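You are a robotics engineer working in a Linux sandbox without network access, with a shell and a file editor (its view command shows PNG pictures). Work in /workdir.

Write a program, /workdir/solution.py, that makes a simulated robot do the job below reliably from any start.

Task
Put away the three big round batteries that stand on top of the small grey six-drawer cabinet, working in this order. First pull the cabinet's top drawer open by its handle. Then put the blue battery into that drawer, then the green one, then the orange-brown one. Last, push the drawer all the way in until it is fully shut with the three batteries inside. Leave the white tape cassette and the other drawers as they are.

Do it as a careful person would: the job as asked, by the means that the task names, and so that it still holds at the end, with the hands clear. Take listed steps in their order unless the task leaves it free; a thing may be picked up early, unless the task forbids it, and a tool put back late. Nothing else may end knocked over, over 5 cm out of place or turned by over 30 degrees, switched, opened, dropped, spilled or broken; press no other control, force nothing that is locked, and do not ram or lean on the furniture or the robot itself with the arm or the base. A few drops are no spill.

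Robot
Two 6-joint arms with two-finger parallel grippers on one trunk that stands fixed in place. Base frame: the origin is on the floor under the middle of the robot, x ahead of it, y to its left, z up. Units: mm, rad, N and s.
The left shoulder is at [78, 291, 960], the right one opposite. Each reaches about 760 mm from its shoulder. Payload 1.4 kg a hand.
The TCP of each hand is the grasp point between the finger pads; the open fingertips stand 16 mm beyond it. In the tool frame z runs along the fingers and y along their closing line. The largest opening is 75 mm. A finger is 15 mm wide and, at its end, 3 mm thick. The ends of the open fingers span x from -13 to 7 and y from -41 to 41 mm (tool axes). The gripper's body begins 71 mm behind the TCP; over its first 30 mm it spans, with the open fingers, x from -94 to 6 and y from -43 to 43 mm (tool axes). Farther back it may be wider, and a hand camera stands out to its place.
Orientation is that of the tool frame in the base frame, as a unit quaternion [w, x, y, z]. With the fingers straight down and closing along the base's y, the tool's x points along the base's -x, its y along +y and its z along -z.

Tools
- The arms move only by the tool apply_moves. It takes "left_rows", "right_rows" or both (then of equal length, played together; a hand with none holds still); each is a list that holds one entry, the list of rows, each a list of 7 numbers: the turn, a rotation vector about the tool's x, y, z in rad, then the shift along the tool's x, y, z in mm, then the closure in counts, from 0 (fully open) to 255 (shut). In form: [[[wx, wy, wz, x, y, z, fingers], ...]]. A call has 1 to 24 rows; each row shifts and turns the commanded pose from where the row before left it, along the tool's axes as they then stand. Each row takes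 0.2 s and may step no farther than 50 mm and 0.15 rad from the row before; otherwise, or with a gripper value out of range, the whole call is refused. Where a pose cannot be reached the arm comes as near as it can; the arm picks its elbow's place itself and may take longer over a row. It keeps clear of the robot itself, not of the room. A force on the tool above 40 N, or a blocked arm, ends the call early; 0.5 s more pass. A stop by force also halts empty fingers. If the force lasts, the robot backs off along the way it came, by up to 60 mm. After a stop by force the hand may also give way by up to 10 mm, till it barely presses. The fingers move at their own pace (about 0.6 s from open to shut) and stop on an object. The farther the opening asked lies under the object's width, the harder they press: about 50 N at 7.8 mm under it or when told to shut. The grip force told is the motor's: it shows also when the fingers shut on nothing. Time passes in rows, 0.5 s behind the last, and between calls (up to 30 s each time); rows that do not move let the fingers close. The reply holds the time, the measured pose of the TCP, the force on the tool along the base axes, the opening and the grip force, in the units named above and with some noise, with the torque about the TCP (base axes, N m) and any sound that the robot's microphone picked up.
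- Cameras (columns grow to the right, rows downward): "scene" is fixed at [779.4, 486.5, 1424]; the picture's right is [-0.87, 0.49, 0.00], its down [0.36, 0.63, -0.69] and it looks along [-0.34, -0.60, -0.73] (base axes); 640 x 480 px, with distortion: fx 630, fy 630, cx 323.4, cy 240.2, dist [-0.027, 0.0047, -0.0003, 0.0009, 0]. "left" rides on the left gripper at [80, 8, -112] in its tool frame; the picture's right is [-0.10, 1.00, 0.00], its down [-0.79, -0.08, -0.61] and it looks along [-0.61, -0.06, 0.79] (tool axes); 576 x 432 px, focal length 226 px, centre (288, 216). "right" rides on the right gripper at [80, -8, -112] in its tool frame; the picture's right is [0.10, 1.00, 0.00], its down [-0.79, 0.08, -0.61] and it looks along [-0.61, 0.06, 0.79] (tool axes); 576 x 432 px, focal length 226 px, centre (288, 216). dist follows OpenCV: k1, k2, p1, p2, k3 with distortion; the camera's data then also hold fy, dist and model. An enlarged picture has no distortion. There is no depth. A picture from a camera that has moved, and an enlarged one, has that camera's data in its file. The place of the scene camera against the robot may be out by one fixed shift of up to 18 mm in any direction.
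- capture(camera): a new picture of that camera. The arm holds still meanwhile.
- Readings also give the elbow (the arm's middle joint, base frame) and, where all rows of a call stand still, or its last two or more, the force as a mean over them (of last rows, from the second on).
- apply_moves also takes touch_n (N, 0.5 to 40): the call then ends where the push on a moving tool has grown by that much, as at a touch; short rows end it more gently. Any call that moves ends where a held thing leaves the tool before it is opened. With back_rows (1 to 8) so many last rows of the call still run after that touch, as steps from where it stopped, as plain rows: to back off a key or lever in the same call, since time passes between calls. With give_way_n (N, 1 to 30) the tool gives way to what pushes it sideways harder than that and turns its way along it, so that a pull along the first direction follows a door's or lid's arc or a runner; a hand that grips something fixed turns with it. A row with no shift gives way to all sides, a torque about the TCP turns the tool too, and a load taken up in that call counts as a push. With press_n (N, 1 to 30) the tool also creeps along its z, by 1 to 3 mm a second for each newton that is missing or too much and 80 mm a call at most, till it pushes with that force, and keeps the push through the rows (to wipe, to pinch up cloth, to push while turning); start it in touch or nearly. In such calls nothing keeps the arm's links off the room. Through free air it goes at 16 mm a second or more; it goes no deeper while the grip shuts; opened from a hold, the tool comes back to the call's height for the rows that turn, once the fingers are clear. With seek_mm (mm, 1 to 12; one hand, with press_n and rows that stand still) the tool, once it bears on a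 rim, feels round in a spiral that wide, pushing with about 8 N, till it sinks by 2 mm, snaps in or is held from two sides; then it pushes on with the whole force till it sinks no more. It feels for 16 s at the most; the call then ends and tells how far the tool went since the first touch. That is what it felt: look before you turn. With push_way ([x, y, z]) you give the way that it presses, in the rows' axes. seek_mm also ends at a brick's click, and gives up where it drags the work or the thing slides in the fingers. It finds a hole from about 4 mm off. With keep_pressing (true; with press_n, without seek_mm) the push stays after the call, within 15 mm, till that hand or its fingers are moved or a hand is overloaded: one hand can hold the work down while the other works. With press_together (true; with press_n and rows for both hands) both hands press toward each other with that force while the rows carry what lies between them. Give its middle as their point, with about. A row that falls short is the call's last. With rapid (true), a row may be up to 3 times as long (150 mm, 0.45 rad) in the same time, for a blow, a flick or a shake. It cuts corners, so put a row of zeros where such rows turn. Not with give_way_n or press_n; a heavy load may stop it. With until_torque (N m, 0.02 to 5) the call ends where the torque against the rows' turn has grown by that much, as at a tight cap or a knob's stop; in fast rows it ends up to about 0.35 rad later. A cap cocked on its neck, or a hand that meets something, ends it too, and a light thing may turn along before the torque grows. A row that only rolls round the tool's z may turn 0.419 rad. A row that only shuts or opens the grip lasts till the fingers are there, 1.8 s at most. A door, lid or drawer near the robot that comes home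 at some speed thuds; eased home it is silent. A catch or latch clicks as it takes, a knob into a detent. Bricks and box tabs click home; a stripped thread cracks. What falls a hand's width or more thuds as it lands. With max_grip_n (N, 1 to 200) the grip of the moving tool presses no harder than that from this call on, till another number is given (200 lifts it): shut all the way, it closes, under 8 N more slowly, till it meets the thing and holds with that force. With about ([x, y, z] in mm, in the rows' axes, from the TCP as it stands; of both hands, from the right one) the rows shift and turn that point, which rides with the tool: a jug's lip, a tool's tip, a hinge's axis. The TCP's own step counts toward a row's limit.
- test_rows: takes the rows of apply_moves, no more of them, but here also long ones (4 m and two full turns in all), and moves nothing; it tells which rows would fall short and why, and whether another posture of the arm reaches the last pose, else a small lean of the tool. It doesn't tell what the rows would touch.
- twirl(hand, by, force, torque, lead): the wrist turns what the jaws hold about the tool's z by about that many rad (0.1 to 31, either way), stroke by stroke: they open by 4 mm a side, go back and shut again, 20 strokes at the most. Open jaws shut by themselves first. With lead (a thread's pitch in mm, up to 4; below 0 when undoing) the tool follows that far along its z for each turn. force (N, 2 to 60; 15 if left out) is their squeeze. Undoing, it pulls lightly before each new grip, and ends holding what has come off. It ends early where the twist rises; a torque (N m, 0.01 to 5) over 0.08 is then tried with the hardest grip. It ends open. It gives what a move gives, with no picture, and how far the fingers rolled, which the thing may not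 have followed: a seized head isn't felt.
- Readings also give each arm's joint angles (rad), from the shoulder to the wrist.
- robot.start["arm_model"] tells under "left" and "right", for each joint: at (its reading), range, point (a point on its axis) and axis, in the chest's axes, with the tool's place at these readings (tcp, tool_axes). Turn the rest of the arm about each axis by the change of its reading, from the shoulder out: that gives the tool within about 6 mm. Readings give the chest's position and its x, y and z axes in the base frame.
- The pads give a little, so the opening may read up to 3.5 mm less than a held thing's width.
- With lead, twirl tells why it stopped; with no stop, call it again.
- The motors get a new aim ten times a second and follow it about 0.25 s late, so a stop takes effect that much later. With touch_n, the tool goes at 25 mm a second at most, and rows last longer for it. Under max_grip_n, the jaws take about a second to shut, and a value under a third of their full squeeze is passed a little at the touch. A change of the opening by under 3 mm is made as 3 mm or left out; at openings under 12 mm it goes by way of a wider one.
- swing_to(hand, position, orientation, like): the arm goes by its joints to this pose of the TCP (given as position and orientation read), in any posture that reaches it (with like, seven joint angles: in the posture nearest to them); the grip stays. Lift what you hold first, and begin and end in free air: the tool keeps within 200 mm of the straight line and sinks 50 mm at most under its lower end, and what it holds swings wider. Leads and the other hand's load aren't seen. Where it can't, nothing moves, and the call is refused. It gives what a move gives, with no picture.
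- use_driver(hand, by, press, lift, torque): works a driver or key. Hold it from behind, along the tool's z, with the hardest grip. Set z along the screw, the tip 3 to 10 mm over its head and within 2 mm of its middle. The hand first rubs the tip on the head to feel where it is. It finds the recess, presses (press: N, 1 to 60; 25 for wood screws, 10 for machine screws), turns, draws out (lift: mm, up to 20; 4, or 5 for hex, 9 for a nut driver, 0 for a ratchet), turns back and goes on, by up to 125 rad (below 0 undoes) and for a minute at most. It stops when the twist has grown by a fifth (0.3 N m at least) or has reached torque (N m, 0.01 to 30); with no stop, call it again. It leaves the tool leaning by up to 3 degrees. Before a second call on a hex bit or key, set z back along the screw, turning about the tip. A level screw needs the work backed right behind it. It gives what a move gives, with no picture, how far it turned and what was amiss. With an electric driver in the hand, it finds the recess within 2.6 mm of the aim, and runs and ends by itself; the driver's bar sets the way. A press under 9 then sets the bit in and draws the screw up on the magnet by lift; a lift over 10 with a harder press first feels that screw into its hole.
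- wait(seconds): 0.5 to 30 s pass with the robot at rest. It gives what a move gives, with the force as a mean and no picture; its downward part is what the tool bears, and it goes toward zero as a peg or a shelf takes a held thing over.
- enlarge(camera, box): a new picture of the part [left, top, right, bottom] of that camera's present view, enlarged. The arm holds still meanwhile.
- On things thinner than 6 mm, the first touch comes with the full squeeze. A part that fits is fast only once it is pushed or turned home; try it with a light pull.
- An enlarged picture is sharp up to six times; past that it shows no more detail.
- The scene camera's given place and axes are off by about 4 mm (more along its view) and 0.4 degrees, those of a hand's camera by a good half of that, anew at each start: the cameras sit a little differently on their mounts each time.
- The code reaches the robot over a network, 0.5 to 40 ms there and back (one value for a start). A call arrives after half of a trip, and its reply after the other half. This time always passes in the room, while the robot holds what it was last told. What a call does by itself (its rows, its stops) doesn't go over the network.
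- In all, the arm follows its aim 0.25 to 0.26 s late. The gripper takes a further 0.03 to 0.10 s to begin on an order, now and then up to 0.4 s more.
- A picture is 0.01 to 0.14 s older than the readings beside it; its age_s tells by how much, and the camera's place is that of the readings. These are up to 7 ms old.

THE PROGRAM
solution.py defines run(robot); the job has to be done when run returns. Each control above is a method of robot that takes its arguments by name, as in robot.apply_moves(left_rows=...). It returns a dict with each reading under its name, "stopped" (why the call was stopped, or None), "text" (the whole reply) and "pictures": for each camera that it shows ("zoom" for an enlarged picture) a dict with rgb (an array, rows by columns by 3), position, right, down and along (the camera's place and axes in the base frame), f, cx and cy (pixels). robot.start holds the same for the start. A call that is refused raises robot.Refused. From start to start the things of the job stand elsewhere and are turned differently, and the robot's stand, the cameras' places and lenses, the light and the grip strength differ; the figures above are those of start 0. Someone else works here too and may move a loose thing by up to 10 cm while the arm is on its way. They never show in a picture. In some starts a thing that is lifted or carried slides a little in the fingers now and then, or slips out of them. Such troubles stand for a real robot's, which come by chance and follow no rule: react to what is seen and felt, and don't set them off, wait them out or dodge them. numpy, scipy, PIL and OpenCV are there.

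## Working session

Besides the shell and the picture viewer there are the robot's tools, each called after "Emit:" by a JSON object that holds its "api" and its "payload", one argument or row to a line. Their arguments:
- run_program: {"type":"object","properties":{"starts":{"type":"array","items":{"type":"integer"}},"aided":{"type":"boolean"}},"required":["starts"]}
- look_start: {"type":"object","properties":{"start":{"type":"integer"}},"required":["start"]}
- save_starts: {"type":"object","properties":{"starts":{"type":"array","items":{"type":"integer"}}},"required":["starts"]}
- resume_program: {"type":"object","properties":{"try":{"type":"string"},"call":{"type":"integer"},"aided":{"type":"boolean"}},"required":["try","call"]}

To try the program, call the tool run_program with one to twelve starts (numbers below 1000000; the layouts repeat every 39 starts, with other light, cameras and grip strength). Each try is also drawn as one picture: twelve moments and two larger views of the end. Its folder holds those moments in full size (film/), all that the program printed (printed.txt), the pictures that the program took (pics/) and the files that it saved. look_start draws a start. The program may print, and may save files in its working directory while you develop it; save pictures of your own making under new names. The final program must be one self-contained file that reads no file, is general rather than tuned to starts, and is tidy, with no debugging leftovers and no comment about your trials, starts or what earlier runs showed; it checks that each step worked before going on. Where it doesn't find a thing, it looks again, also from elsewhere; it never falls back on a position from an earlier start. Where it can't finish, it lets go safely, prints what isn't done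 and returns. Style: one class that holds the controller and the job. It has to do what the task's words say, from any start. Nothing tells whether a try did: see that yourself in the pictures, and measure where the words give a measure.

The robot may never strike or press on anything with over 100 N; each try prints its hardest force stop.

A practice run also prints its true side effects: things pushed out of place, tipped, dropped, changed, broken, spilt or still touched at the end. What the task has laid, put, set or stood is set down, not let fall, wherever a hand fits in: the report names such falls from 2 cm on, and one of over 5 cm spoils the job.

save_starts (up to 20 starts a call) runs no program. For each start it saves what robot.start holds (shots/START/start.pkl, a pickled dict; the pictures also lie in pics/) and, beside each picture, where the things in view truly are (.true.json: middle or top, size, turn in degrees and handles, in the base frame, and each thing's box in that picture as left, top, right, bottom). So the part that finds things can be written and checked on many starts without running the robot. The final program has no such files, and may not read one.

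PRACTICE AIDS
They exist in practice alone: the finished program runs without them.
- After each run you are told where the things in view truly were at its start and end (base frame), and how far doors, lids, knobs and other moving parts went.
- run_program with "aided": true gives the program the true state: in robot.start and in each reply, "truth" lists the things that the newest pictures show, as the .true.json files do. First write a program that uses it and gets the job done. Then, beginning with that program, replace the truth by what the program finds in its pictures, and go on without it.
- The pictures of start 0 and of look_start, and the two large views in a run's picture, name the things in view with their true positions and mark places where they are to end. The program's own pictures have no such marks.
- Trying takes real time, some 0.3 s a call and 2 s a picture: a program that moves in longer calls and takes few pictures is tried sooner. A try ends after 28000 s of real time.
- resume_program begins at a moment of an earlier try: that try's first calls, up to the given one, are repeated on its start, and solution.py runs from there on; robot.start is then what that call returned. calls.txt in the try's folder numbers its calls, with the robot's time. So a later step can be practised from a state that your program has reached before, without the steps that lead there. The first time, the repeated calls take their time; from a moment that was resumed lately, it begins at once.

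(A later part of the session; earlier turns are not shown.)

```bash
cd /workdir && cat src/d_cells.py src/e_arm.py
```

```text
# ------------------------------------------------------------------ seeing the batteries
# A battery is a pose: the origin in the middle of its coloured band, z along its axis.

DIRECTIONS = np.array([[np.cos(a), np.sin(a)] for a in np.arange(32) * np.pi / 16])


def grey_of(view, camera=None):
    """The colour that grey has in this picture: that of the cabinet's top, else of the whole."""
    pixels = view["rgb"][view["free"]][::7]
    if camera is not None:
        spots = grid(np.arange(10, DEPTH, 12), np.arange(-130, 131, 12), [TOP])
        ok, row, col = in_sight(view, project(view, camera, spots))
        if ok.sum() > 150:
            pixels = view["rgb"][row[ok], col[ok]]
    shares = np.median(pixels / (pixels.sum(axis=1, keepdims=True) + 1.0), axis=0)
    return shares / shares.mean() * max(np.median(pixels), 60)


def colour_blobs(view, colour, grey):
    """The outlines of the patches of one colour, each as the corners of its convex hull."""
    light = cv2.GaussianBlur(view["rgb"].astype(np.float32), (0, 0), 0.7) / grey.astype(np.float32)
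    offset = (light - light.mean(axis=2, keepdims=True)) / (light.sum(axis=2, keepdims=True) + 0.1)
    wanted = np.array(colour) - 1 / 3
    amount = offset @ unit(wanted)
    mask = (amount > 0.42 * np.linalg.norm(wanted)) & (amount > 0.94 * np.linalg.norm(offset, axis=2))
    mask = cv2.medianBlur((mask & view["free"]).astype(np.uint8), 3)
    count, labels = cv2.connectedComponents(cv2.dilate(mask, np.ones((7, 7))))
    labels *= mask
    areas = np.bincount(labels.ravel(), minlength=count)
    largest = [k for k in 1 + np.argsort(-areas[1:])[:12] if areas[k] >= 20]
    return [cv2.convexHull(cv2.findNonZero((labels == k).astype(np.uint8)))[:, 0].astype(float) for k in largest]


def blob_spot(view, camera, blob, height):
    """Where the middle of a blob lies if it is at that height, and its area there in mm2."""
    way = ray(view, camera, (blob.min(0) + blob.max(0)) / 2)
    distance = (height - camera[2, 3]) / way[2] if abs(way[2]) > 0.02 else -1
    if distance < 30:
        return np.full(3, np.inf), 0.0
    slant = way @ camera[:3, 2]
    area = cv2.contourArea(blob.astype(np.float32)) * (distance / view["f"]) ** 2 * slant ** 3
    return camera[:3, 3] + distance * way, area


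def band_points(cell, eye, rings=2):
    """Points on the side of a battery's band that faces the eye."""
    local = (eye - cell[:3, 3]) @ cell[:3, :3]
    spread = np.arccos(min(BAND_RADIUS / max(np.hypot(*local[:2]), 1e-6), 0.999))
    angles = np.arctan2(local[1], local[0]) + np.linspace(-spread, spread, 21)
    ring = BAND_RADIUS * np.c_[np.cos(angles), np.sin(angles), 0 * angles]
    return carry(cell, np.concatenate([ring + z * Z for z in np.linspace(-BAND_HALF, BAND_HALF, rings)]))


def overlap(view, camera, blob, cell, slide):
    """How well a blob covers what can be seen of a battery's band, from 0 to 1."""
    points = band_points(cell, camera[:3, 3], rings=9)
    pixels = project(view, camera, points)
    seen = in_sight(view, pixels, 0)[0] & ~hidden(camera[:3, 3], points, slide)
    if seen.mean() < 0.15:
        return 0.0
    model, blob = cv2.convexHull(pixels[seen].astype(np.float32)), cv2.convexHull(blob.astype(np.float32))
    shared = cv2.intersectConvexConvex(model, blob)[0]
    return min(shared / (cv2.contourArea(model) + cv2.contourArea(blob) - shared + 1e-6), 1.0)


def fit_cell(view, camera, blob, cell, freedoms, slide):
    """Move a battery till its band's outline meets the blob's.

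    Each row of `freedoms` is a shift and a turn by which the battery may well be off."""
    eye = camera[:3, 3]
    outline = (blob @ DIRECTIONS.T).max(0) + 0.9
    clear = in_sight(view, blob[(blob @ DIRECTIONS.T).argmax(0)] + 3 * DIRECTIONS, 0)[0]

    def moved(amounts):
        change = amounts @ freedoms
        return nudged(cell, change[:3], change[3:])

    def extents(points):
        return np.nan_to_num(project(view, camera, points) @ DIRECTIONS.T, nan=-1e3)

    def misfit(amounts, weights):
        return np.r_[(extents(band_points(moved(amounts), eye)).max(0) - outline) * weights, amounts]

    amounts = np.zeros(len(freedoms))
    for scale in (50.0, 3.0, 1.5):
        points = band_points(moved(amounts), eye)
        reached = extents(points)
        extremes = points[reached.argmax(0)]
        use = clear & in_sight(view, project(view, camera, extremes), 0)[0] & ~hidden(eye, extremes, slide)
        weights = 0.35 * use / np.hypot(1, (reached.max(0) - outline) / scale)
        amounts = least_squares(misfit, amounts, args=(weights,), max_nfev=8).x
    return moved(amounts)


def is_standing(cell):
    return abs(cell[2, 2]) > 0.7


def width_across(tool, cell):
    """How wide a battery is between a tool's fingers."""
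    return CELL_LENGTH if abs(tool[:3, 1] @ cell[:3, 2]) > 0.7 else 2 * CELL_RADIUS


def in_drawer(cell):
    return cell[2, 3] < DRAWER_TOP


def rest_height(standing):
    """The height of the band's middle over what a battery rests on."""
    return BAND_MIDDLE if standing else CELL_RADIUS


def over(level, spot, slide, margin):
    """Whether a spot lies over the cabinet's top or over the open part of the drawer."""
    low, high, half = (0, DEPTH, HALF_WIDTH) if level == TOP else (PANEL - slide, 60, INNER_Y)
    return ((spot[..., 0] > low - margin) & (spot[..., 0] < high + margin)
            & (np.abs(spot[..., 1]) < half + margin))


def cell_guesses(view, camera, blobs, slide):
    """Batteries at rest that could explain the blobs, each with its blob."""
    guesses = []
    for blob, level in itertools.product(blobs, (TOP, FLOOR) if slide > 50 else (TOP,)):
        for standing in (True, False):
            spot, area = blob_spot(view, camera, blob, level + rest_height(standing))
            if not (150 < area < 3000 and over(level, spot, slide, 40)):
                continue
            freedoms = np.diag([30, 30, 1.5, 0, 0, 0.6])[[0, 1, 2] if standing else [0, 1, 2, 5]]
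            fits = [fit_cell(view, camera, blob, pose(spot, axes), freedoms, slide)
                    for axes in ([np.eye(3)] if standing else aim(np.radians([0, 45, 90, 135]), np.pi / 2))]
            match, cell = max(((overlap(view, camera, blob, c, slide), c) for c in fits), key=lambda m: m[0])
            if match > 0.55 and over(level, cell[:3, 3], slide, 3):
                guesses.append((cell, blob))
                if match > 0.92:
                    break
    return guesses


def batteries_spot(views):
    """Roughly where the batteries stand in the base frame: the best group of patches of their colours and size."""
    found = []
    for view, (name, colour) in itertools.product(views, COLOURS.items()):
        for blob in colour_blobs(view, colour, grey_of(view)):
            spot, area = blob_spot(view, view["camera"], blob, TOP + BAND_MIDDLE)
            if 400 < area < 1800 and spot[0] > 200 and np.hypot(*spot[:2]) < 1100:
                found.append(((view["name"], name), spot))
    groups = [{key: other for key, other in sorted(found, key=lambda f: -np.linalg.norm(f[1] - spot))
               if np.linalg.norm(other - spot) < 260} for _, spot in found]
    group = max(groups, key=len, default={})
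    return np.mean(list(group.values()), axis=0) if len(group) >= 2 else None


# ------------------------------------------------------------------ the arm and the gripper

def arm_posture(shoulder, tools):
    """For tool poses in the base frame: the six joint angles, the stretch, and each joint's twist at the TCP."""
    position, axes = tools[..., :3, 3], tools[..., :3, :3]
    wrist = position - axes @ TCP_FROM_WRIST
    out = wrist - shoulder
    heading = np.arctan2(out[..., 1], out[..., 0])
    plane = turn_about(Z, heading)
    local = np.swapaxes(plane, -1, -2) @ axes
    pitch = np.arctan2(local[..., 0, 2], local[..., 2, 2]) % (2 * np.pi)
    ahead = np.hypot(out[..., 0], out[..., 1]) - SHOULDER_OUT - WRIST_LINK * np.sin(pitch)
    up = out[..., 2] - WRIST_LINK * np.cos(pitch)
    stretch = np.hypot(ahead, up)
    bend = np.arccos(np.clip((stretch ** 2 - UPPER_ARM ** 2 - FOREARM ** 2) / (2 * UPPER_ARM * FOREARM), -1, 1))
    lift = np.arctan2(ahead, up) - np.arctan2(FOREARM * np.sin(bend), UPPER_ARM + FOREARM * np.cos(bend))
    elbow = bend + FOREARM_BEND
    angles = np.stack([heading, lift, elbow, pitch - lift - elbow, np.arcsin(np.clip(-local[..., 1, 2], -1, 1)),
                       np.arctan2(local[..., 1, 0], local[..., 1, 1])], -1)

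    def in_plane(angle):
        return np.sin(angle)[..., None] * plane[..., 0] + np.cos(angle)[..., None] * Z

    upper = shoulder + SHOULDER_OUT * plane[..., 0]
    joints = [(shoulder, plane[..., 2]), (upper, plane[..., 1]), (upper + UPPER_ARM * in_plane(lift), plane[..., 1]),
              (wrist - WRIST_LINK * in_plane(pitch), plane[..., 1]), (wrist, in_plane(pitch + np.pi / 2)),
              (wrist, axes[..., 2])]
    twists = [np.concatenate([np.cross(axis, position - point), axis], -1) for point, axis in joints]
    return angles, stretch, np.stack(twists, -1)


def finger_points(opening):
    """Points on the two fingers, in the tool's frame."""
    points = []
    for z, back, thickness in ((16, -11, 3.5), (5, -18, 6.5), (-6, -27, 10), (-17, -36, 14), (-28, -45, 20),
                               (-40, -64, 28.5), (-58, -94, 28.5)):
        for x in np.linspace(7, back, 2 + (-back) // 24):
            points += [(x, opening / 2, z), (x, opening / 2 + thickness, z)]
    return np.array(points), np.array(points) * [1, -1, 1]


def gripper_balls(hand, opening):
    """Balls (x, y, z, radius) that make up the gripper with its camera, in the tool's frame."""
    housing = CAMERA_HOUSING + (8 if hand == "left" else -8) * Y
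    corners = housing + grid((-12, 12), (-12, 12), (-12, 12)) @ turn_about(Y, -0.66).T
    points = np.concatenate([*finger_points(opening), corners])
    balls = [np.c_[points, np.zeros(len(points))], [[*housing, 13]],
             grid((-2, -44, -86), np.arange(-50, 51, 20), [-68], [9]),
             grid(np.arange(0, 71, 17), [housing[1]], [-118], [8]),
             grid([-44], [0], (-100, -130, -166, -200), [33]), [[-112, 0, -166, 44]]]
    return np.concatenate(balls)


def cell_balls(cell):
    """Balls that outline a battery: along its middle, and points round both rims."""
    ring = CELL_RADIUS * np.c_[DIRECTIONS[::4], np.zeros(8)]
    low, high = -BAND_MIDDLE, CELL_LENGTH - BAND_MIDDLE
    points = np.concatenate([ring + low * Z, ring + high * Z, [(low + CELL_RADIUS) * Z, (high - CELL_RADIUS) * Z]])
    return np.c_[carry(cell, points), np.r_[np.zeros(16), CELL_RADIUS, CELL_RADIUS]]


def clearance(tools, balls, boxes, cylinders):
    """For each tool pose, the least gap between the balls and the boxes and cylinders (pose, radius, low, high)."""
    tools = tools.astype(np.float32)
    points = balls[:, :3].astype(np.float32) @ np.swapaxes(tools[..., :3, :3], -1, -2) + tools[..., None, :3, 3]

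    def gap(outside):
        return np.sqrt(sum(np.maximum(d, 0) ** 2 for d in outside)) + np.minimum(np.maximum.reduce(outside), 0)

    least = np.full(points.shape[:-1], 1e3, np.float32)
    for low, high in np.asarray(boxes, np.float32):
        outside = [np.maximum(low[i] - points[..., i], points[..., i] - high[i]) for i in range(3)]
        least = np.minimum(least, gap(outside))
    for frame, radius, low, high in cylinders:
        x, y, z = np.moveaxis((points - frame[:3, 3].astype(np.float32)) @ frame[:3, :3].astype(np.float32), -1, 0)
        least = np.minimum(least, gap([np.hypot(x, y) - radius, np.maximum(low - z, z - high)]))
    return (least - balls[:, 3]).min(-1)


def hide_gripper(view, mount, opening, border=4.0):
    """Take the gripper out of the free part of a hand camera's picture; `mount` is the camera in the tool's frame."""
    covered = np.zeros(view["free"].shape, np.uint8)
    for finger in finger_points(opening):
        for z0, z1 in itertools.pairwise(np.unique(finger[:, 2])):
            part = finger[(finger[:, 2] == z0) | (finger[:, 2] == z1)]
            cv2.fillConvexPoly(covered, cv2.convexHull(project(view, mount, part).astype(np.int32)), 1)
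    body = grid((-94, 8), (-60, 60), (-57, -125))
    cv2.fillConvexPoly(covered, cv2.convexHull(project(view, mount, body).astype(np.int32)), 1)
    view["free"] &= cv2.distanceTransform(1 - covered, cv2.DIST_L2, 3) > border * view["f"] / 140
```

```bash
cd /workdir && cat src/f_ctl.py
```

```text
class BatteryJob:
    """The robot's controller and the job. Poses are true ones in the cabinet's frame unless said otherwise."""

    # Where the parts of the calibration lie in the state: the cabinet (x, y, heading), the scene
    # camera (shift, turn), and for each arm its joints' offsets and the tool's further shift and turn.
    PARTS = {"cabinet": slice(0, 3), "scene": slice(3, 9), "left": slice(9, 21), "right": slice(21, 33)}
    SIGMAS = np.r_[60, 60, 0.12, [11] * 3, [0.006] * 3, ([0.016] * 3 + [0.036] * 3 + [4] * 3 + [0.008] * 3) * 2]
    DRIFT = {"scene": np.repeat([0.7, 0.0005], 3), "hand": np.repeat([0, 1.2, 0.006], [6, 3, 3])}

    CATCH_RANGE, OPEN_ENOUGH, WIDE_OPEN = 22.0, 120.0, 260.0
    LOOKOUT_REACH = 350.0
    REST_ROWS = 3
    STEADY_MARGIN, LOCKED_MARGIN = 2.3, -0.8
    LEAST_SLACK = 4.0
    FIRM_BITE = 6.0
    LIGHT_GRIP = 7.0
    WRIST_NEAREST = 250.0

    def __init__(self, robot):
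        self.robot, self.reading = robot, robot.start
        self.command, self.opening, self.shoulder, self.limits, self.mount, self.first_twists = ({} for _ in range(6))
        chest = np.array(robot.start["chest position"])
        for hand in HANDS:
            model = robot.start["arm_model"][hand]
            self.command[hand] = self.read_pose(hand)
            self.opening[hand] = robot.start[hand + "_width"]
            self.shoulder[hand] = chest + [*model["point"][0][:2], model["point"][1][2]]
            self.first_twists[hand] = arm_posture(self.shoulder[hand], self.command[hand])[2]
            ranges = np.delete(model["range"], 2, axis=0)
            ranges[0], ranges[2, 0], ranges[4] = (-2.0, 2.0), -np.inf, ranges[4] - np.pi / 2
            self.limits[hand] = ranges.T
            self.mount[hand] = inverse(self.command[hand]) @ make_view(robot.start["pictures"][hand])["camera"]
        self.scene = make_view(robot.start["pictures"]["scene"])
        self.lens = {"scene": self.scene, **{hand: make_view(robot.start["pictures"][hand]) for hand in HANDS}}
        self.state, self.covariance = np.zeros(len(self.SIGMAS)), np.diag(self.SIGMAS ** 2)
        self.slide, self.cells, self.cassette = 0.0, {}, None
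        self.holding, self.firm, self.grey, self.misses = None, False, {}, []

    # -------------------------------------------------------------- readings and their correction

    def read_pose(self, hand):
        """The tool's pose as the motors tell it, in the base frame."""
        w, x, y, z = self.reading[hand + "_orientation"]
        return pose(self.reading[hand + "_position"], Rotation.from_quat([x, y, z, w]).as_matrix())

    def width(self, hand):
        return self.reading[hand + "_width"]

    def cabinet(self, state=None):
        x, y, heading = (self.state if state is None else state)[self.PARTS["cabinet"]]
        return pose([x, y, 0], turn_about(Z, heading))

    def reading_error(self, hand, read, state):
        """The shift and the turn from tool poses as read to the true ones; the shift grows from the first pose on."""
        offsets = state[self.PARTS[hand]]
        twist = arm_posture(self.shoulder[hand], read)[2] @ offsets[:6]
        shift = twist[..., :3] - self.first_twists[hand][:3] @ offsets[:6] + offsets[6:9]
        return shift, twist[..., 3:] + read[..., :3, :3] @ offsets[9:]

    def true_pose(self, hand, read=None, state=None):
        read = self.read_pose(hand) if read is None else read
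        state = self.state if state is None else state
        return inverse(self.cabinet(state)) @ nudged(read, *self.reading_error(hand, read, state))

    def as_read(self, hand, tools):
        """What the motors would tell with the tool at these poses."""
        read = true = self.cabinet() @ tools
        for _ in range(2):
            shift, rotvec = self.reading_error(hand, read, self.state)
            read = nudged(true, -shift, -rotvec)
        return read

    def stretch_limit(self, hand, tools):
        """How near its full stretch the arm stays steady round these poses (mm): how much farther out
        than they it can go, and the margin that is left there, as read and in truth."""
        read, true = (FULL_STRETCH - arm_posture(self.shoulder[hand], poses)[1]
                      for poses in (self.as_read(hand, tools), self.cabinet() @ tools))
        least = np.maximum(np.abs(read - true) / 2 + 0.8, self.STEADY_MARGIN)
        left = least * (1 - (read - true) / (2 * least + 1.3)) ** 2
        return true - left, least, left

    def room(self, hand, tools):
        """How far these poses leave the joints from their ends (rad) and the arm from its reach (mm)."""
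        angles = arm_posture(self.shoulder[hand], self.as_read(hand, tools))[0]
        low, high = self.limits[hand]
        return np.minimum(angles - low, high - angles).min(-1), self.stretch_limit(hand, tools)[0]

    def shoulder_at(self, hand):
        return carry(inverse(self.cabinet()), self.shoulder[hand])

    def heading_to(self, hand, points):
        out = points - self.shoulder_at(hand)
        return np.arctan2(out[..., 1], out[..., 0])

    # -------------------------------------------------------------- moving

    def rows_for(self, hand, path):
        """The rows that take the command through poses as read."""
        closure = round(255 * (1 - self.opening[hand] / FULL_OPENING))
        steps = [inverse(a) @ b for a, b in zip([self.command[hand], *path], path)]
        return [[*rotvec_of(step[:3, :3]).tolist(), *step[:3, 3].tolist(), closure] for step in steps]

    def within_reach(self, hand, read, margin):
        """Poses as read, drawn back on the level as far as it takes to leave that margin from full stretch."""
        for _ in range(4):
            excess = np.maximum(arm_posture(self.shoulder[hand], read)[1] - FULL_STRETCH + margin, 0)
            read = nudged(read, -excess[..., None] * unit((read[..., :3, 3] - self.shoulder[hand]) * [1, 1, 0]))
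        return read

    def eased(self, hand, path):
        """A path with its rows halved wherever a stretched arm's elbow would turn so fast that the hand sways."""
        for _ in range(5):
            bend = arm_posture(self.shoulder[hand], np.array(path))[0][:, 2] - FOREARM_BEND
            for i in np.flatnonzero(np.abs(np.diff(np.log(bend + 0.2))) > 0.1)[::-1]:
                path.insert(i + 1, halfway(path[i], path[i + 1]))
        return path

    def leading(self, hand, corners, step):
        """Commands that run ahead of a path by as much as the joints' friction will hold the tool back."""
        path = np.array([self.read_pose(hand), *along_path([self.read_pose(hand), *corners], step)])
        angles, _, twists = arm_posture(self.shoulder[hand], path)
        lead = (twists[1:] @ (FRICTION_LAG * np.tanh(np.diff(angles, axis=0) / 0.004))[..., None])[..., 0]
        return nudged(path[1:], lead[:, :3], lead[:, 3:])

    def play(self, hand, corners, step=48.0, margin=STEADY_MARGIN, **options):
        """Take the command through poses as read and let the arm come to rest. Returns why it ended early, if so."""
        corners = self.within_reach(hand, np.array(corners), margin) if len(corners) else [self.command[hand]]
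        path = along_path([self.command[hand], *corners], step, 0.145)
        path = self.eased(hand, [self.command[hand], *path])[1:] + [path[-1]] * self.REST_ROWS
        for first in range(0, len(path), 24):
            part = path[first:first + 24]
            self.reading = self.robot.apply_moves(**{hand + "_rows": [self.rows_for(hand, part)]}, **options)
            short = [text for key, text in self.reading.items() if "out of reach" in key]
            if self.reading["stopped"] or short:
                trouble = self.reading["stopped"] or short[0]
                self.command[hand] = self.read_pose(hand)
                if not self.reading["stopped"]:
                    self.hold_here(hand)
                return trouble
            self.command[hand] = part[-1]
        return None

    def hold_here(self, hand):
        """Set the command to the pose as read; where a row has fallen short, it isn't known."""
        with contextlib.suppress(self.robot.Refused):
            self.reading = self.robot.swing_to(
                hand=hand, position=list(self.reading[hand + "_position"]),
                orientation=list(self.reading[hand + "_orientation"]), like=list(self.reading[hand + "_joint angles"]))

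    def move(self, hand, corners, step=38.0):
        trouble = self.play(hand, self.leading(hand, self.as_read(hand, np.array(corners)), step))
        if trouble:
            raise InterruptedError(f"the {hand} arm was stopped: {trouble}")

    def shift(self, hand, by, step=20.0, margin=STEADY_MARGIN):
        """Shift the command, so that what it already makes up for stays made up for."""
        return self.play(hand, [nudged(self.command[hand], self.cabinet()[:3, :3] @ by)], step, margin)

    def bend_wrist(self, hand, aside, rise, margin):
        """Move the TCP along its closing line and up by the first and the fourth joint, leaving the elbow at rest."""
        path, count = [self.command[hand]], int(np.hypot(aside, rise) // 4) + 1
        for _ in range(count):
            twists = arm_posture(self.shoulder[hand], path[-1])[2][:, [0, 3]]
            angles = np.linalg.solve([path[-1][:3, 1] @ twists[:3], twists[2]], [aside / count, rise / count])
            path.append(nudged(path[-1], *np.split(twists @ angles, 2)))
        self.play(hand, path[1:], margin=margin)

    def settle(self, hand, target, tolerance=1.5, tries=4):
        """Make up for the joints' friction until the tool is at the target."""
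        goal = self.as_read(hand, target)
        for _ in range(tries):
            miss = difference(goal, self.read_pose(hand))
            command = nudged(self.command[hand], miss[:3], 0.5 * miss[3:])
            if np.linalg.norm(miss[:3]) < tolerance or np.linalg.norm(command[:3, 3] - goal[:3, 3]) > 22:
                break
            self.play(hand, [command])
        return np.linalg.norm(difference(goal, self.read_pose(hand))[:3])

    def grip(self, hand, opening, force=200.0):
        """Open or shut the fingers and wait for them."""
        self.opening[hand] = opening
        self.play(hand, [], max_grip_n=force)
        return self.width(hand)

    def first_short_row(self, hand, corners):
        """The index of the first of these poses that the robot says it cannot get to, else their number."""
        reply = self.robot.test_rows(**{hand + "_rows": [self.rows_for(hand, self.as_read(hand, np.array(corners)))]})
        short = [text for key, text in reply.items() if "fall short" in key and "row" in str(text)]
        return int(re.search(r"\d+", short[0]).group()) - 1 if short else len(corners)

    def can_pass(self, hand, corners):
        return self.first_short_row(hand, corners) == len(corners)

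    # -------------------------------------------------------------- seeing

    def camera_of(self, view, state=None):
        state = self.state if state is None else state
        if view["name"] == "scene":
            offsets = state[self.PARTS["scene"]]
            return inverse(self.cabinet(state)) @ nudged(view["camera"], offsets[:3], offsets[3:])
        mount = self.mount[view["name"]]
        return self.true_pose(view["name"], view["camera"] @ inverse(mount), state) @ mount

    def picture(self, name, around=None, size=None):
        """A new picture, enlarged to about `size` mm around a point of the cabinet's frame if one is given."""
        box = None
        if around is not None:
            lens = self.lens[name]
            camera = self.camera_of(lens) if name == "scene" else self.true_pose(name) @ self.mount[name]
            frame = np.array(lens["free"].shape[::-1])
            part = size * lens["f"] / np.linalg.norm(around - camera[:3, 3]) / frame[0]
            half = np.clip(part, 0.2, 1) * frame / 2
            middle = np.clip(project(lens, camera, around), half, frame - half)
            if part < 0.9 and np.isfinite(middle).all():
                box = [int(v) for v in (*(middle - half), *(middle + half))]
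        reply = self.robot.enlarge(camera=name, box=box) if box else self.robot.capture(camera=name)
        view = make_view(reply["pictures"]["zoom" if box else name], name)
        if name != "scene":
            hide_gripper(view, self.mount[name], self.width(name))
        return view

    def calibrate(self, view, start=None):
        """Correct the state by where the cabinet's edges lie in a picture. Returns their support, 0 if too weak."""
        name, part = view["name"], self.PARTS[view["name"]]
        covariance = self.covariance.copy()
        covariance[part, part] += np.diag(self.DRIFT["scene" if name == "scene" else "hand"] ** 2)
        expected = self.camera_of(view)
        slopes = np.zeros((6, len(self.state)))
        for i in np.r_[self.PARTS["cabinet"], part]:
            probe = 0.01 * self.SIGMAS[i]
            slopes[:, i] = difference(self.camera_of(view, self.state + probe * np.eye(len(self.state))[i]),
                                      expected) / probe
        spread = slopes @ covariance @ slopes.T
        if start is None:
            camera, support, share, information = track_camera(view, expected, self.slide, spread)
        else:
            pieces = edge_pieces(start[:3, 3], self.slide)
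            camera, support, share, information = refine_camera(view, start, pieces, expected, np.linalg.inv(spread))
        if support < 15 or share < 0.5:
            return 0.0
        gain = covariance @ slopes.T @ np.linalg.inv(spread)
        for _ in range(2):
            self.state = self.state + gain @ difference(camera, self.camera_of(view))
        self.covariance = covariance + gain @ (np.linalg.inv(information) - spread) @ gain.T
        return support

    def look(self, name, around=None, size=None):
        view = self.picture(name, around, size)
        view["support"] = self.calibrate(view)
        return view

    def look_round(self):
        """Pictures of the cabinet's top and the drawer by all cameras."""
        middle = np.array([(DEPTH - self.slide) / 2, 0, TOP])
        return [self.look(name, middle, 650 + self.slide) for name in ("scene", *HANDS)]

    def best_cell(self, name, views):
        """The battery at rest that best explains all the pictures, or None."""
        seen = []
        for view in views:
            camera = self.camera_of(view)
            seen.append((view, camera, colour_blobs(view, COLOURS[name], grey_of(view, camera))))
        best, most = None, 0.6
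        for view, camera, blobs in seen:
            for cell, _ in cell_guesses(view, camera, blobs, self.slide):
                score = sum(max((overlap(v, c, blob, cell, self.slide) for blob in b), default=0) for v, c, b in seen)
                score *= 1.0 if is_standing(cell) else 0.93
                if score > most:
                    best, most = cell, score
        return best

    def note_things(self, views):
        """Note where the batteries and the cassette are. Returns the names of the batteries seen."""
        found = {name: cell for name in COLOURS if (cell := self.best_cell(name, views)) is not None}
        self.cells.update(found)
        labels = []
        for view in views:
            camera = self.camera_of(view)
            for blob in colour_blobs(view, CASSETTE_LABEL, grey_of(view, camera)):
                spot, area = blob_spot(view, camera, blob, TOP + CASSETTE_HEIGHT)
                if 500 < area < 5000 and over(TOP, spot, 0, 0):
                    labels.append((cv2.contourArea(blob.astype(np.float32)), spot))
        if labels:
            self.cassette = max(labels, key=lambda label: label[0])[1]
        return set(found)

    def measure_slide(self, views):
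        """How far the pictures show the drawer drawn out, by the dark gap behind its front; None if there is none."""
        cameras = [self.camera_of(view) for view in views]
        slides = np.arange(PANEL + 8, 330)
        steps = [np.mean([step_across(v, c, PANEL - slide) for v, c in zip(views, cameras)]) for slide in slides]
        return float(slides[np.argmax(steps)]) if max(steps) > 0.4 else None
```

```bash
cd /workdir && cat src/g_plan.py
```

```text
    # -------------------------------------------------------------- planning

    def cylinders(self, without=None, margin=0.0):
        """The loose things, as `clearance` takes them."""
        things = [(cell, CELL_RADIUS + margin, -BAND_MIDDLE - (0 if is_standing(cell) else 1),
                   CELL_LENGTH - BAND_MIDDLE + (1 if is_standing(cell) else 14))
                  for name, cell in self.cells.items() if name != without]
        if self.cassette is not None:
            things.append((pose(self.cassette, np.eye(3)), CASSETTE_RADIUS + margin, -CASSETTE_HEIGHT, 0))
        return things

    def boxes(self):
        """The cabinet, the drawer and its handle."""
        handle = [(-self.slide - HANDLE_OUT - BAR / 2, -62, HANDLE_Z - 9), (-self.slide, 62, HANDLE_Z + 9)]
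        return np.concatenate([cabinet_boxes(self.slide), [handle]])

    def route(self, hand, goal, balls, rises, gap, without=None, start=None):
        """Corners of a way up, across and down to the goal: the lowest one that is clear and within reach."""
        start = self.true_pose(hand) if start is None else start
        level = max(start[2, 3], goal[2, 3])
        across = unit(np.cross(Z, goal[:3, 3] - start[:3, 3]))
        for rise, aside in itertools.product(rises, (0, 50, -50, 100, -100)):
            a, b = (nudged(end, (level + rise - end[2, 3]) * Z) for end in (start, goal))
            corners = [a, nudged(halfway(a, b), aside * across), b]
            path = along_path([a, *corners], 12)
            joints, stretch = self.room(hand, path)
            if aside and without and abs(corners[1][1, 3]) > INNER_Y:
                continue
            if (joints.min() > 0.03 and stretch.min() > 1
                    and clearance(path, balls, self.boxes(), self.cylinders(without)).min() > gap):
                return [*corners, goal]
        return None

    def grasp_choices(self, hand, cell):
        """Tool poses that would take a battery, with how far the fingers' ends pass its widest part."""
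        if is_standing(cell):
            headings = self.heading_to(hand, cell[:3, 3]) + np.radians([-4, 4, *np.arange(-70, 71, 10)])
            kinds = [(tilt, 16, 15) for tilt in (10, 18, 25, 32, 38, 44, 49, 54, 59)]
            kinds += [(tilt, 10, 12) for tilt in (54, 59, 63)]
            headings, tilts, bites, depths = np.array([(heading, *kind) for heading in headings for kind in kinds]).T
            spots = cell[:3, 3] + (CELL_LENGTH - BAND_MIDDLE - depths[:, None]) * Z
        else:
            along = np.arctan2(cell[1, 2], cell[0, 2])
            headings, tilts, bites = grid(along + np.arange(4) * np.pi / 2, range(-30, 51, 10), (9, 6)).T
            spots = cell[:3, 3]
        axes = aim(headings, np.radians(tilts))
        tools = pose(spots - (FINGER_END - bites[:, None]) * axes[..., 2], axes)
        keep = self.room(hand, tools)[1] > self.LEAST_SLACK
        return tools[keep], bites[keep]

    def stretched_choices(self, hand, cell):
        """The same for the arm at the end of its reach: the farther the battery, the flatter and higher the fingers."""
        headings = self.heading_to(hand, cell[:3, 3]) + np.radians(np.arange(-15, 16, 3))
        kinds = (49, 25), (54, 24), (57, 22), (60, 19), (63, 15), (66, 11), (68, 8), (70, 4)
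        headings, tilts, depths = np.array([(heading, *kind) for heading in headings for kind in kinds]).T
        axes = aim(headings, np.radians(tilts))
        ends = cell[:3, 3] + (CELL_LENGTH - BAND_MIDDLE - depths[:, None]) * Z
        tools, bites = pose(ends - FINGER_END * axes[..., 2], axes), 0
        for _ in range(3):
            spare, _, left = self.stretch_limit(hand, tools)
            tools, bites = nudged(tools, spare[:, None] * unit(axes[..., 2] * [1, 1, 0])), bites + spare
        keep = (bites + left > -9) & (bites < 18) & is_standing(cell)
        return tools[keep], bites[keep]

    def hover_over(self, hand, grasps):
        """Poses behind and above grasps, with all of the gripper higher than the batteries."""
        balls = gripper_balls(hand, FULL_OPENING)
        lowest = (grasps[..., 2:3, :3] @ balls[:, :3].T - balls[:, 3]).min(-1) + grasps[..., 2:3, 3]
        rise = np.maximum(TOP + CELL_LENGTH + 18 - lowest, 50)
        return nudged(grasps, rise * Z - 25 * grasps[..., :3, 2] * [1, 1, 0])

    def grasp_plans(self, hand, name):
        """The feasible ways for a hand to take a battery, as (merit, tool pose, tilt, bite, opening)."""
        cell, plans = self.cells[name], []
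        tools, bites = map(np.concatenate, zip(self.grasp_choices(hand, cell), self.stretched_choices(hand, cell)))
        if not len(tools):
            return plans
        tilts = np.round(np.degrees(np.arccos(-tools[:, 2, 2])))
        widths = np.array([width_across(tool, cell) for tool in tools])
        joints, stretch = self.room(hand, tools)
        hovers = self.hover_over(hand, tools)
        joints = np.minimum(joints, self.room(hand, hovers)[0])
        way = tools + np.array([0, 0.25, 0.5, 0.75])[:, None, None, None] * (hovers - tools)
        sight = np.c_[np.linspace(self.mount[hand][:3, 3], np.zeros(3), 8)[:6], np.zeros(6)]
        worth = 0.4 * np.clip(clearance(tools, sight, [], self.cylinders(name)), -15, 18)
        for missed_hand, missed in self.misses:
            alike = ((tools - missed)[:, :3, :3] ** 2).sum((1, 2)) < 0.06
            worth -= 8 * (missed_hand == hand) * (0.4 + alike) * (np.linalg.norm((missed - cell)[:3, 3]) < 50)
        for opening in (FULL_OPENING, 58.0):
            balls = gripper_balls(hand, opening)
            gaps = np.minimum(clearance(way, balls, [], self.cylinders(name)).min(0),
                              clearance(tools, balls, self.boxes(), []) + 3)
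            merits = (worth + 1.5 * np.minimum(gaps, 16) + 25 * np.minimum(joints, 0.25) - 0.12 * np.abs(tilts - 20)
                      + np.interp(stretch, [1, self.LEAST_SLACK, 20], [0, 6, 12])
                      + np.interp(bites, [-30, 0, 10, 15], [-120, 0, 32, 38])
                      + np.interp(tools[:, 2, 3] - cell[2, 3], [12, 26], [0, -12]) + 0.15 * opening - 0.3 * widths)
            plans += [(merits[i], tools[i], tilts[i], bites[i], opening)
                      for i in np.flatnonzero((gaps > 4) & (joints > 0.06) & (opening > widths + 12))]
        return sorted(plans, key=lambda plan: -plan[0])

    def resting(self, cell):
        """The battery's axes, turned the least that lets it stand or lie flat."""
        axis = cell[:3, 2]
        wanted = np.sign(axis[2]) * Z if is_standing(cell) else unit(axis * [1, 1, 0])
        return turn(unit(np.cross(axis, wanted)) * np.arccos(np.clip(axis @ wanted, -1, 1))) @ cell[:3, :3]

    def place_plans(self, hand, name, tool, cell, opening, level):
        """Where a battery, held as `cell` in `tool`, can be set down on the drawer's floor or
        the cabinet's top, as (merit, tool pose, battery pose), best first."""
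        standing = is_standing(cell)
        height = level + rest_height(standing)
        if level == FLOOR:
            spots = grid(np.arange(-28, PANEL - self.slide + 25, -14), np.arange(-70, 71, 14), [height])
        else:
            spots = grid(np.arange(40, 260, 20), np.arange(-100, 101, 20), [height])
        if not len(spots):
            return []
        held = inverse(tool) @ cell
        axes = self.resting(cell)
        closing = (axes @ held[:3, :3].T)[:, 1]
        turns = (self.heading_to(hand, spots)[:, None] + np.radians(np.arange(-50, 51, 10))
                 - np.arctan2(-closing[0], closing[1]))
        cells = pose(spots[:, None], turn_about(Z, turns) @ axes).reshape(-1, 4, 4)
        tools = cells @ inverse(held)
        joints, stretch = self.room(hand, tools)
        wrists = carry(self.cabinet(), tools[:, :3, 3] - tools[:, :3, :3] @ TCP_FROM_WRIST)
        keep = (joints > 0.1) & (stretch > 6) & (wrists[:, 0] > self.WRIST_NEAREST)
        if not keep.any():
            return []
        cells, tools, joints, stretch = cells[keep], tools[keep], joints[keep], stretch[keep]
        things, balls = self.cylinders(name), gripper_balls(hand, opening)
        gaps = clearance(tools, balls, [], things)
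        for rise in (0, 25, 50) if level == FLOOR else (0,):
            gaps = np.minimum(gaps, clearance(nudged(tools, rise * Z), balls, self.boxes(), []) + 12 * (level == TOP))
        outline = cell_balls(np.eye(4))
        beside = clearance(cells, outline, [], things)
        gaps = np.minimum(gaps, beside)
        merits = 1.5 * np.minimum(gaps, 18) + 0.2 * np.minimum(stretch, 25) + 25 * np.minimum(joints, 0.3)
        spots = cells[:, :3, 3]
        if level == FLOOR:
            walls = clearance(nudged(cells, 40 * Z), outline, self.boxes(), [])
            gaps = np.minimum(gaps, walls)
            merits += 0.5 * np.minimum(walls, 24) + 0.03 * np.abs(spots[:, 1]) + 0.015 * spots[:, 0]
        else:
            nearest = np.min([np.linalg.norm((spots - self.shoulder_at(h))[:, :2], axis=1) for h in HANDS], axis=0)
            merits += 0.3 * np.minimum(beside, 70) - 0.15 * nearest
        return [(merits[i], tools[i], cells[i]) for i in np.argsort(-merits)[:40] if gaps[i] > 7]

    def plan_pick(self, name, hands=HANDS):
        """The best way to take a battery, as (hand, tool pose, bite, opening), or None."""
        cell, ranked = self.cells[name], []
        for hand in hands:
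            tried = set()
            for merit, tool, tilt, bite, opening in self.grasp_plans(hand, name):
                kind = tilt, width_across(tool, cell)
                if kind in tried or len(tried) == 5:
                    continue
                tried.add(kind)
                places = bite >= self.FIRM_BITE and self.place_plans(
                    hand, name, tool, cell, self.release_opening(tool, cell), FLOOR)
                ranked.append((merit + (places[0][0] if places else 20), (hand, tool, bite, opening)))
        return max(ranked, key=lambda plan: plan[0])[1] if ranked else None

    def release_opening(self, tool, cell):
        return min(width_across(tool, cell) + 21, FULL_OPENING)

    def handle_pose(self, slide, roll, lean):
        """The grip on the handle: one finger behind the bar, leaning away from the cabinet while that is near."""
        tilt = np.radians(np.interp(slide, [0, 20, 130], [35, 35, 10]))
        axes = aim(0, tilt) @ turn_about(Z, roll) @ turn_about(Y, lean)
        return pose([-slide - HANDLE_OUT, 0, HANDLE_Z] - 2 * axes[:, 2], axes)

    def handle_approach(self, grip):
        """From well above the handle to just before the fingers are round it."""
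        if grip[0, 3] > -120:
            before = nudged(grip, -45 * unit(grip[:3, 2] - 0.3 * Z))
            offsets = (-10, 130), (-5, 20)
        else:
            before = nudged(grip, -50 * unit(grip[:3, 2] * [0.4, 1, 1]))
            offsets = (80, 130), (2, 12)
        return [*(nudged(before, [x, 0, TOP + z - before[2, 3]]) for x, z in offsets), before]

    def plan_handle(self, slides):
        """The hand and the grip that can take the drawer farthest through these slides and get away from it,
        as (hand, roll, lean, how many of the slides), or None."""
        ranked = []
        for hand, roll, lean in itertools.product(HANDS, np.radians([-90, 90]), np.radians([0, -12, 12, -24, 24])):
            grips = [self.handle_pose(slide, roll, lean) for slide in slides]
            ways = np.array([[*self.handle_approach(grip), grip] for grip in grips])
            joints, stretch = (room.min(1) for room in self.room(hand, ways))
            fine = np.cumprod((joints > 0.12) & (stretch > 8)).sum()
            if fine > 1:
                merit = min(joints[:fine].min(), 0.3) + min(stretch[:fine].min(), 30) / 100 - 0.3 * abs(lean)
                ranked.append((merit, hand, roll, lean, ways[:fine]))
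        best, most = None, 1
        for _, hand, roll, lean, ways in sorted(ranked, key=lambda plan: -plan[0]):
            count = len(ways)
            if count > most:
                count = self.first_short_row(hand, [*ways[0, :3], *ways[:, 3]]) - 3
            while count > most and not self.can_pass(hand, along_path(ways[count - 1], 25)):
                count -= 1
            if count > most:
                best, most = (hand, roll, lean, count), count
        return best
```

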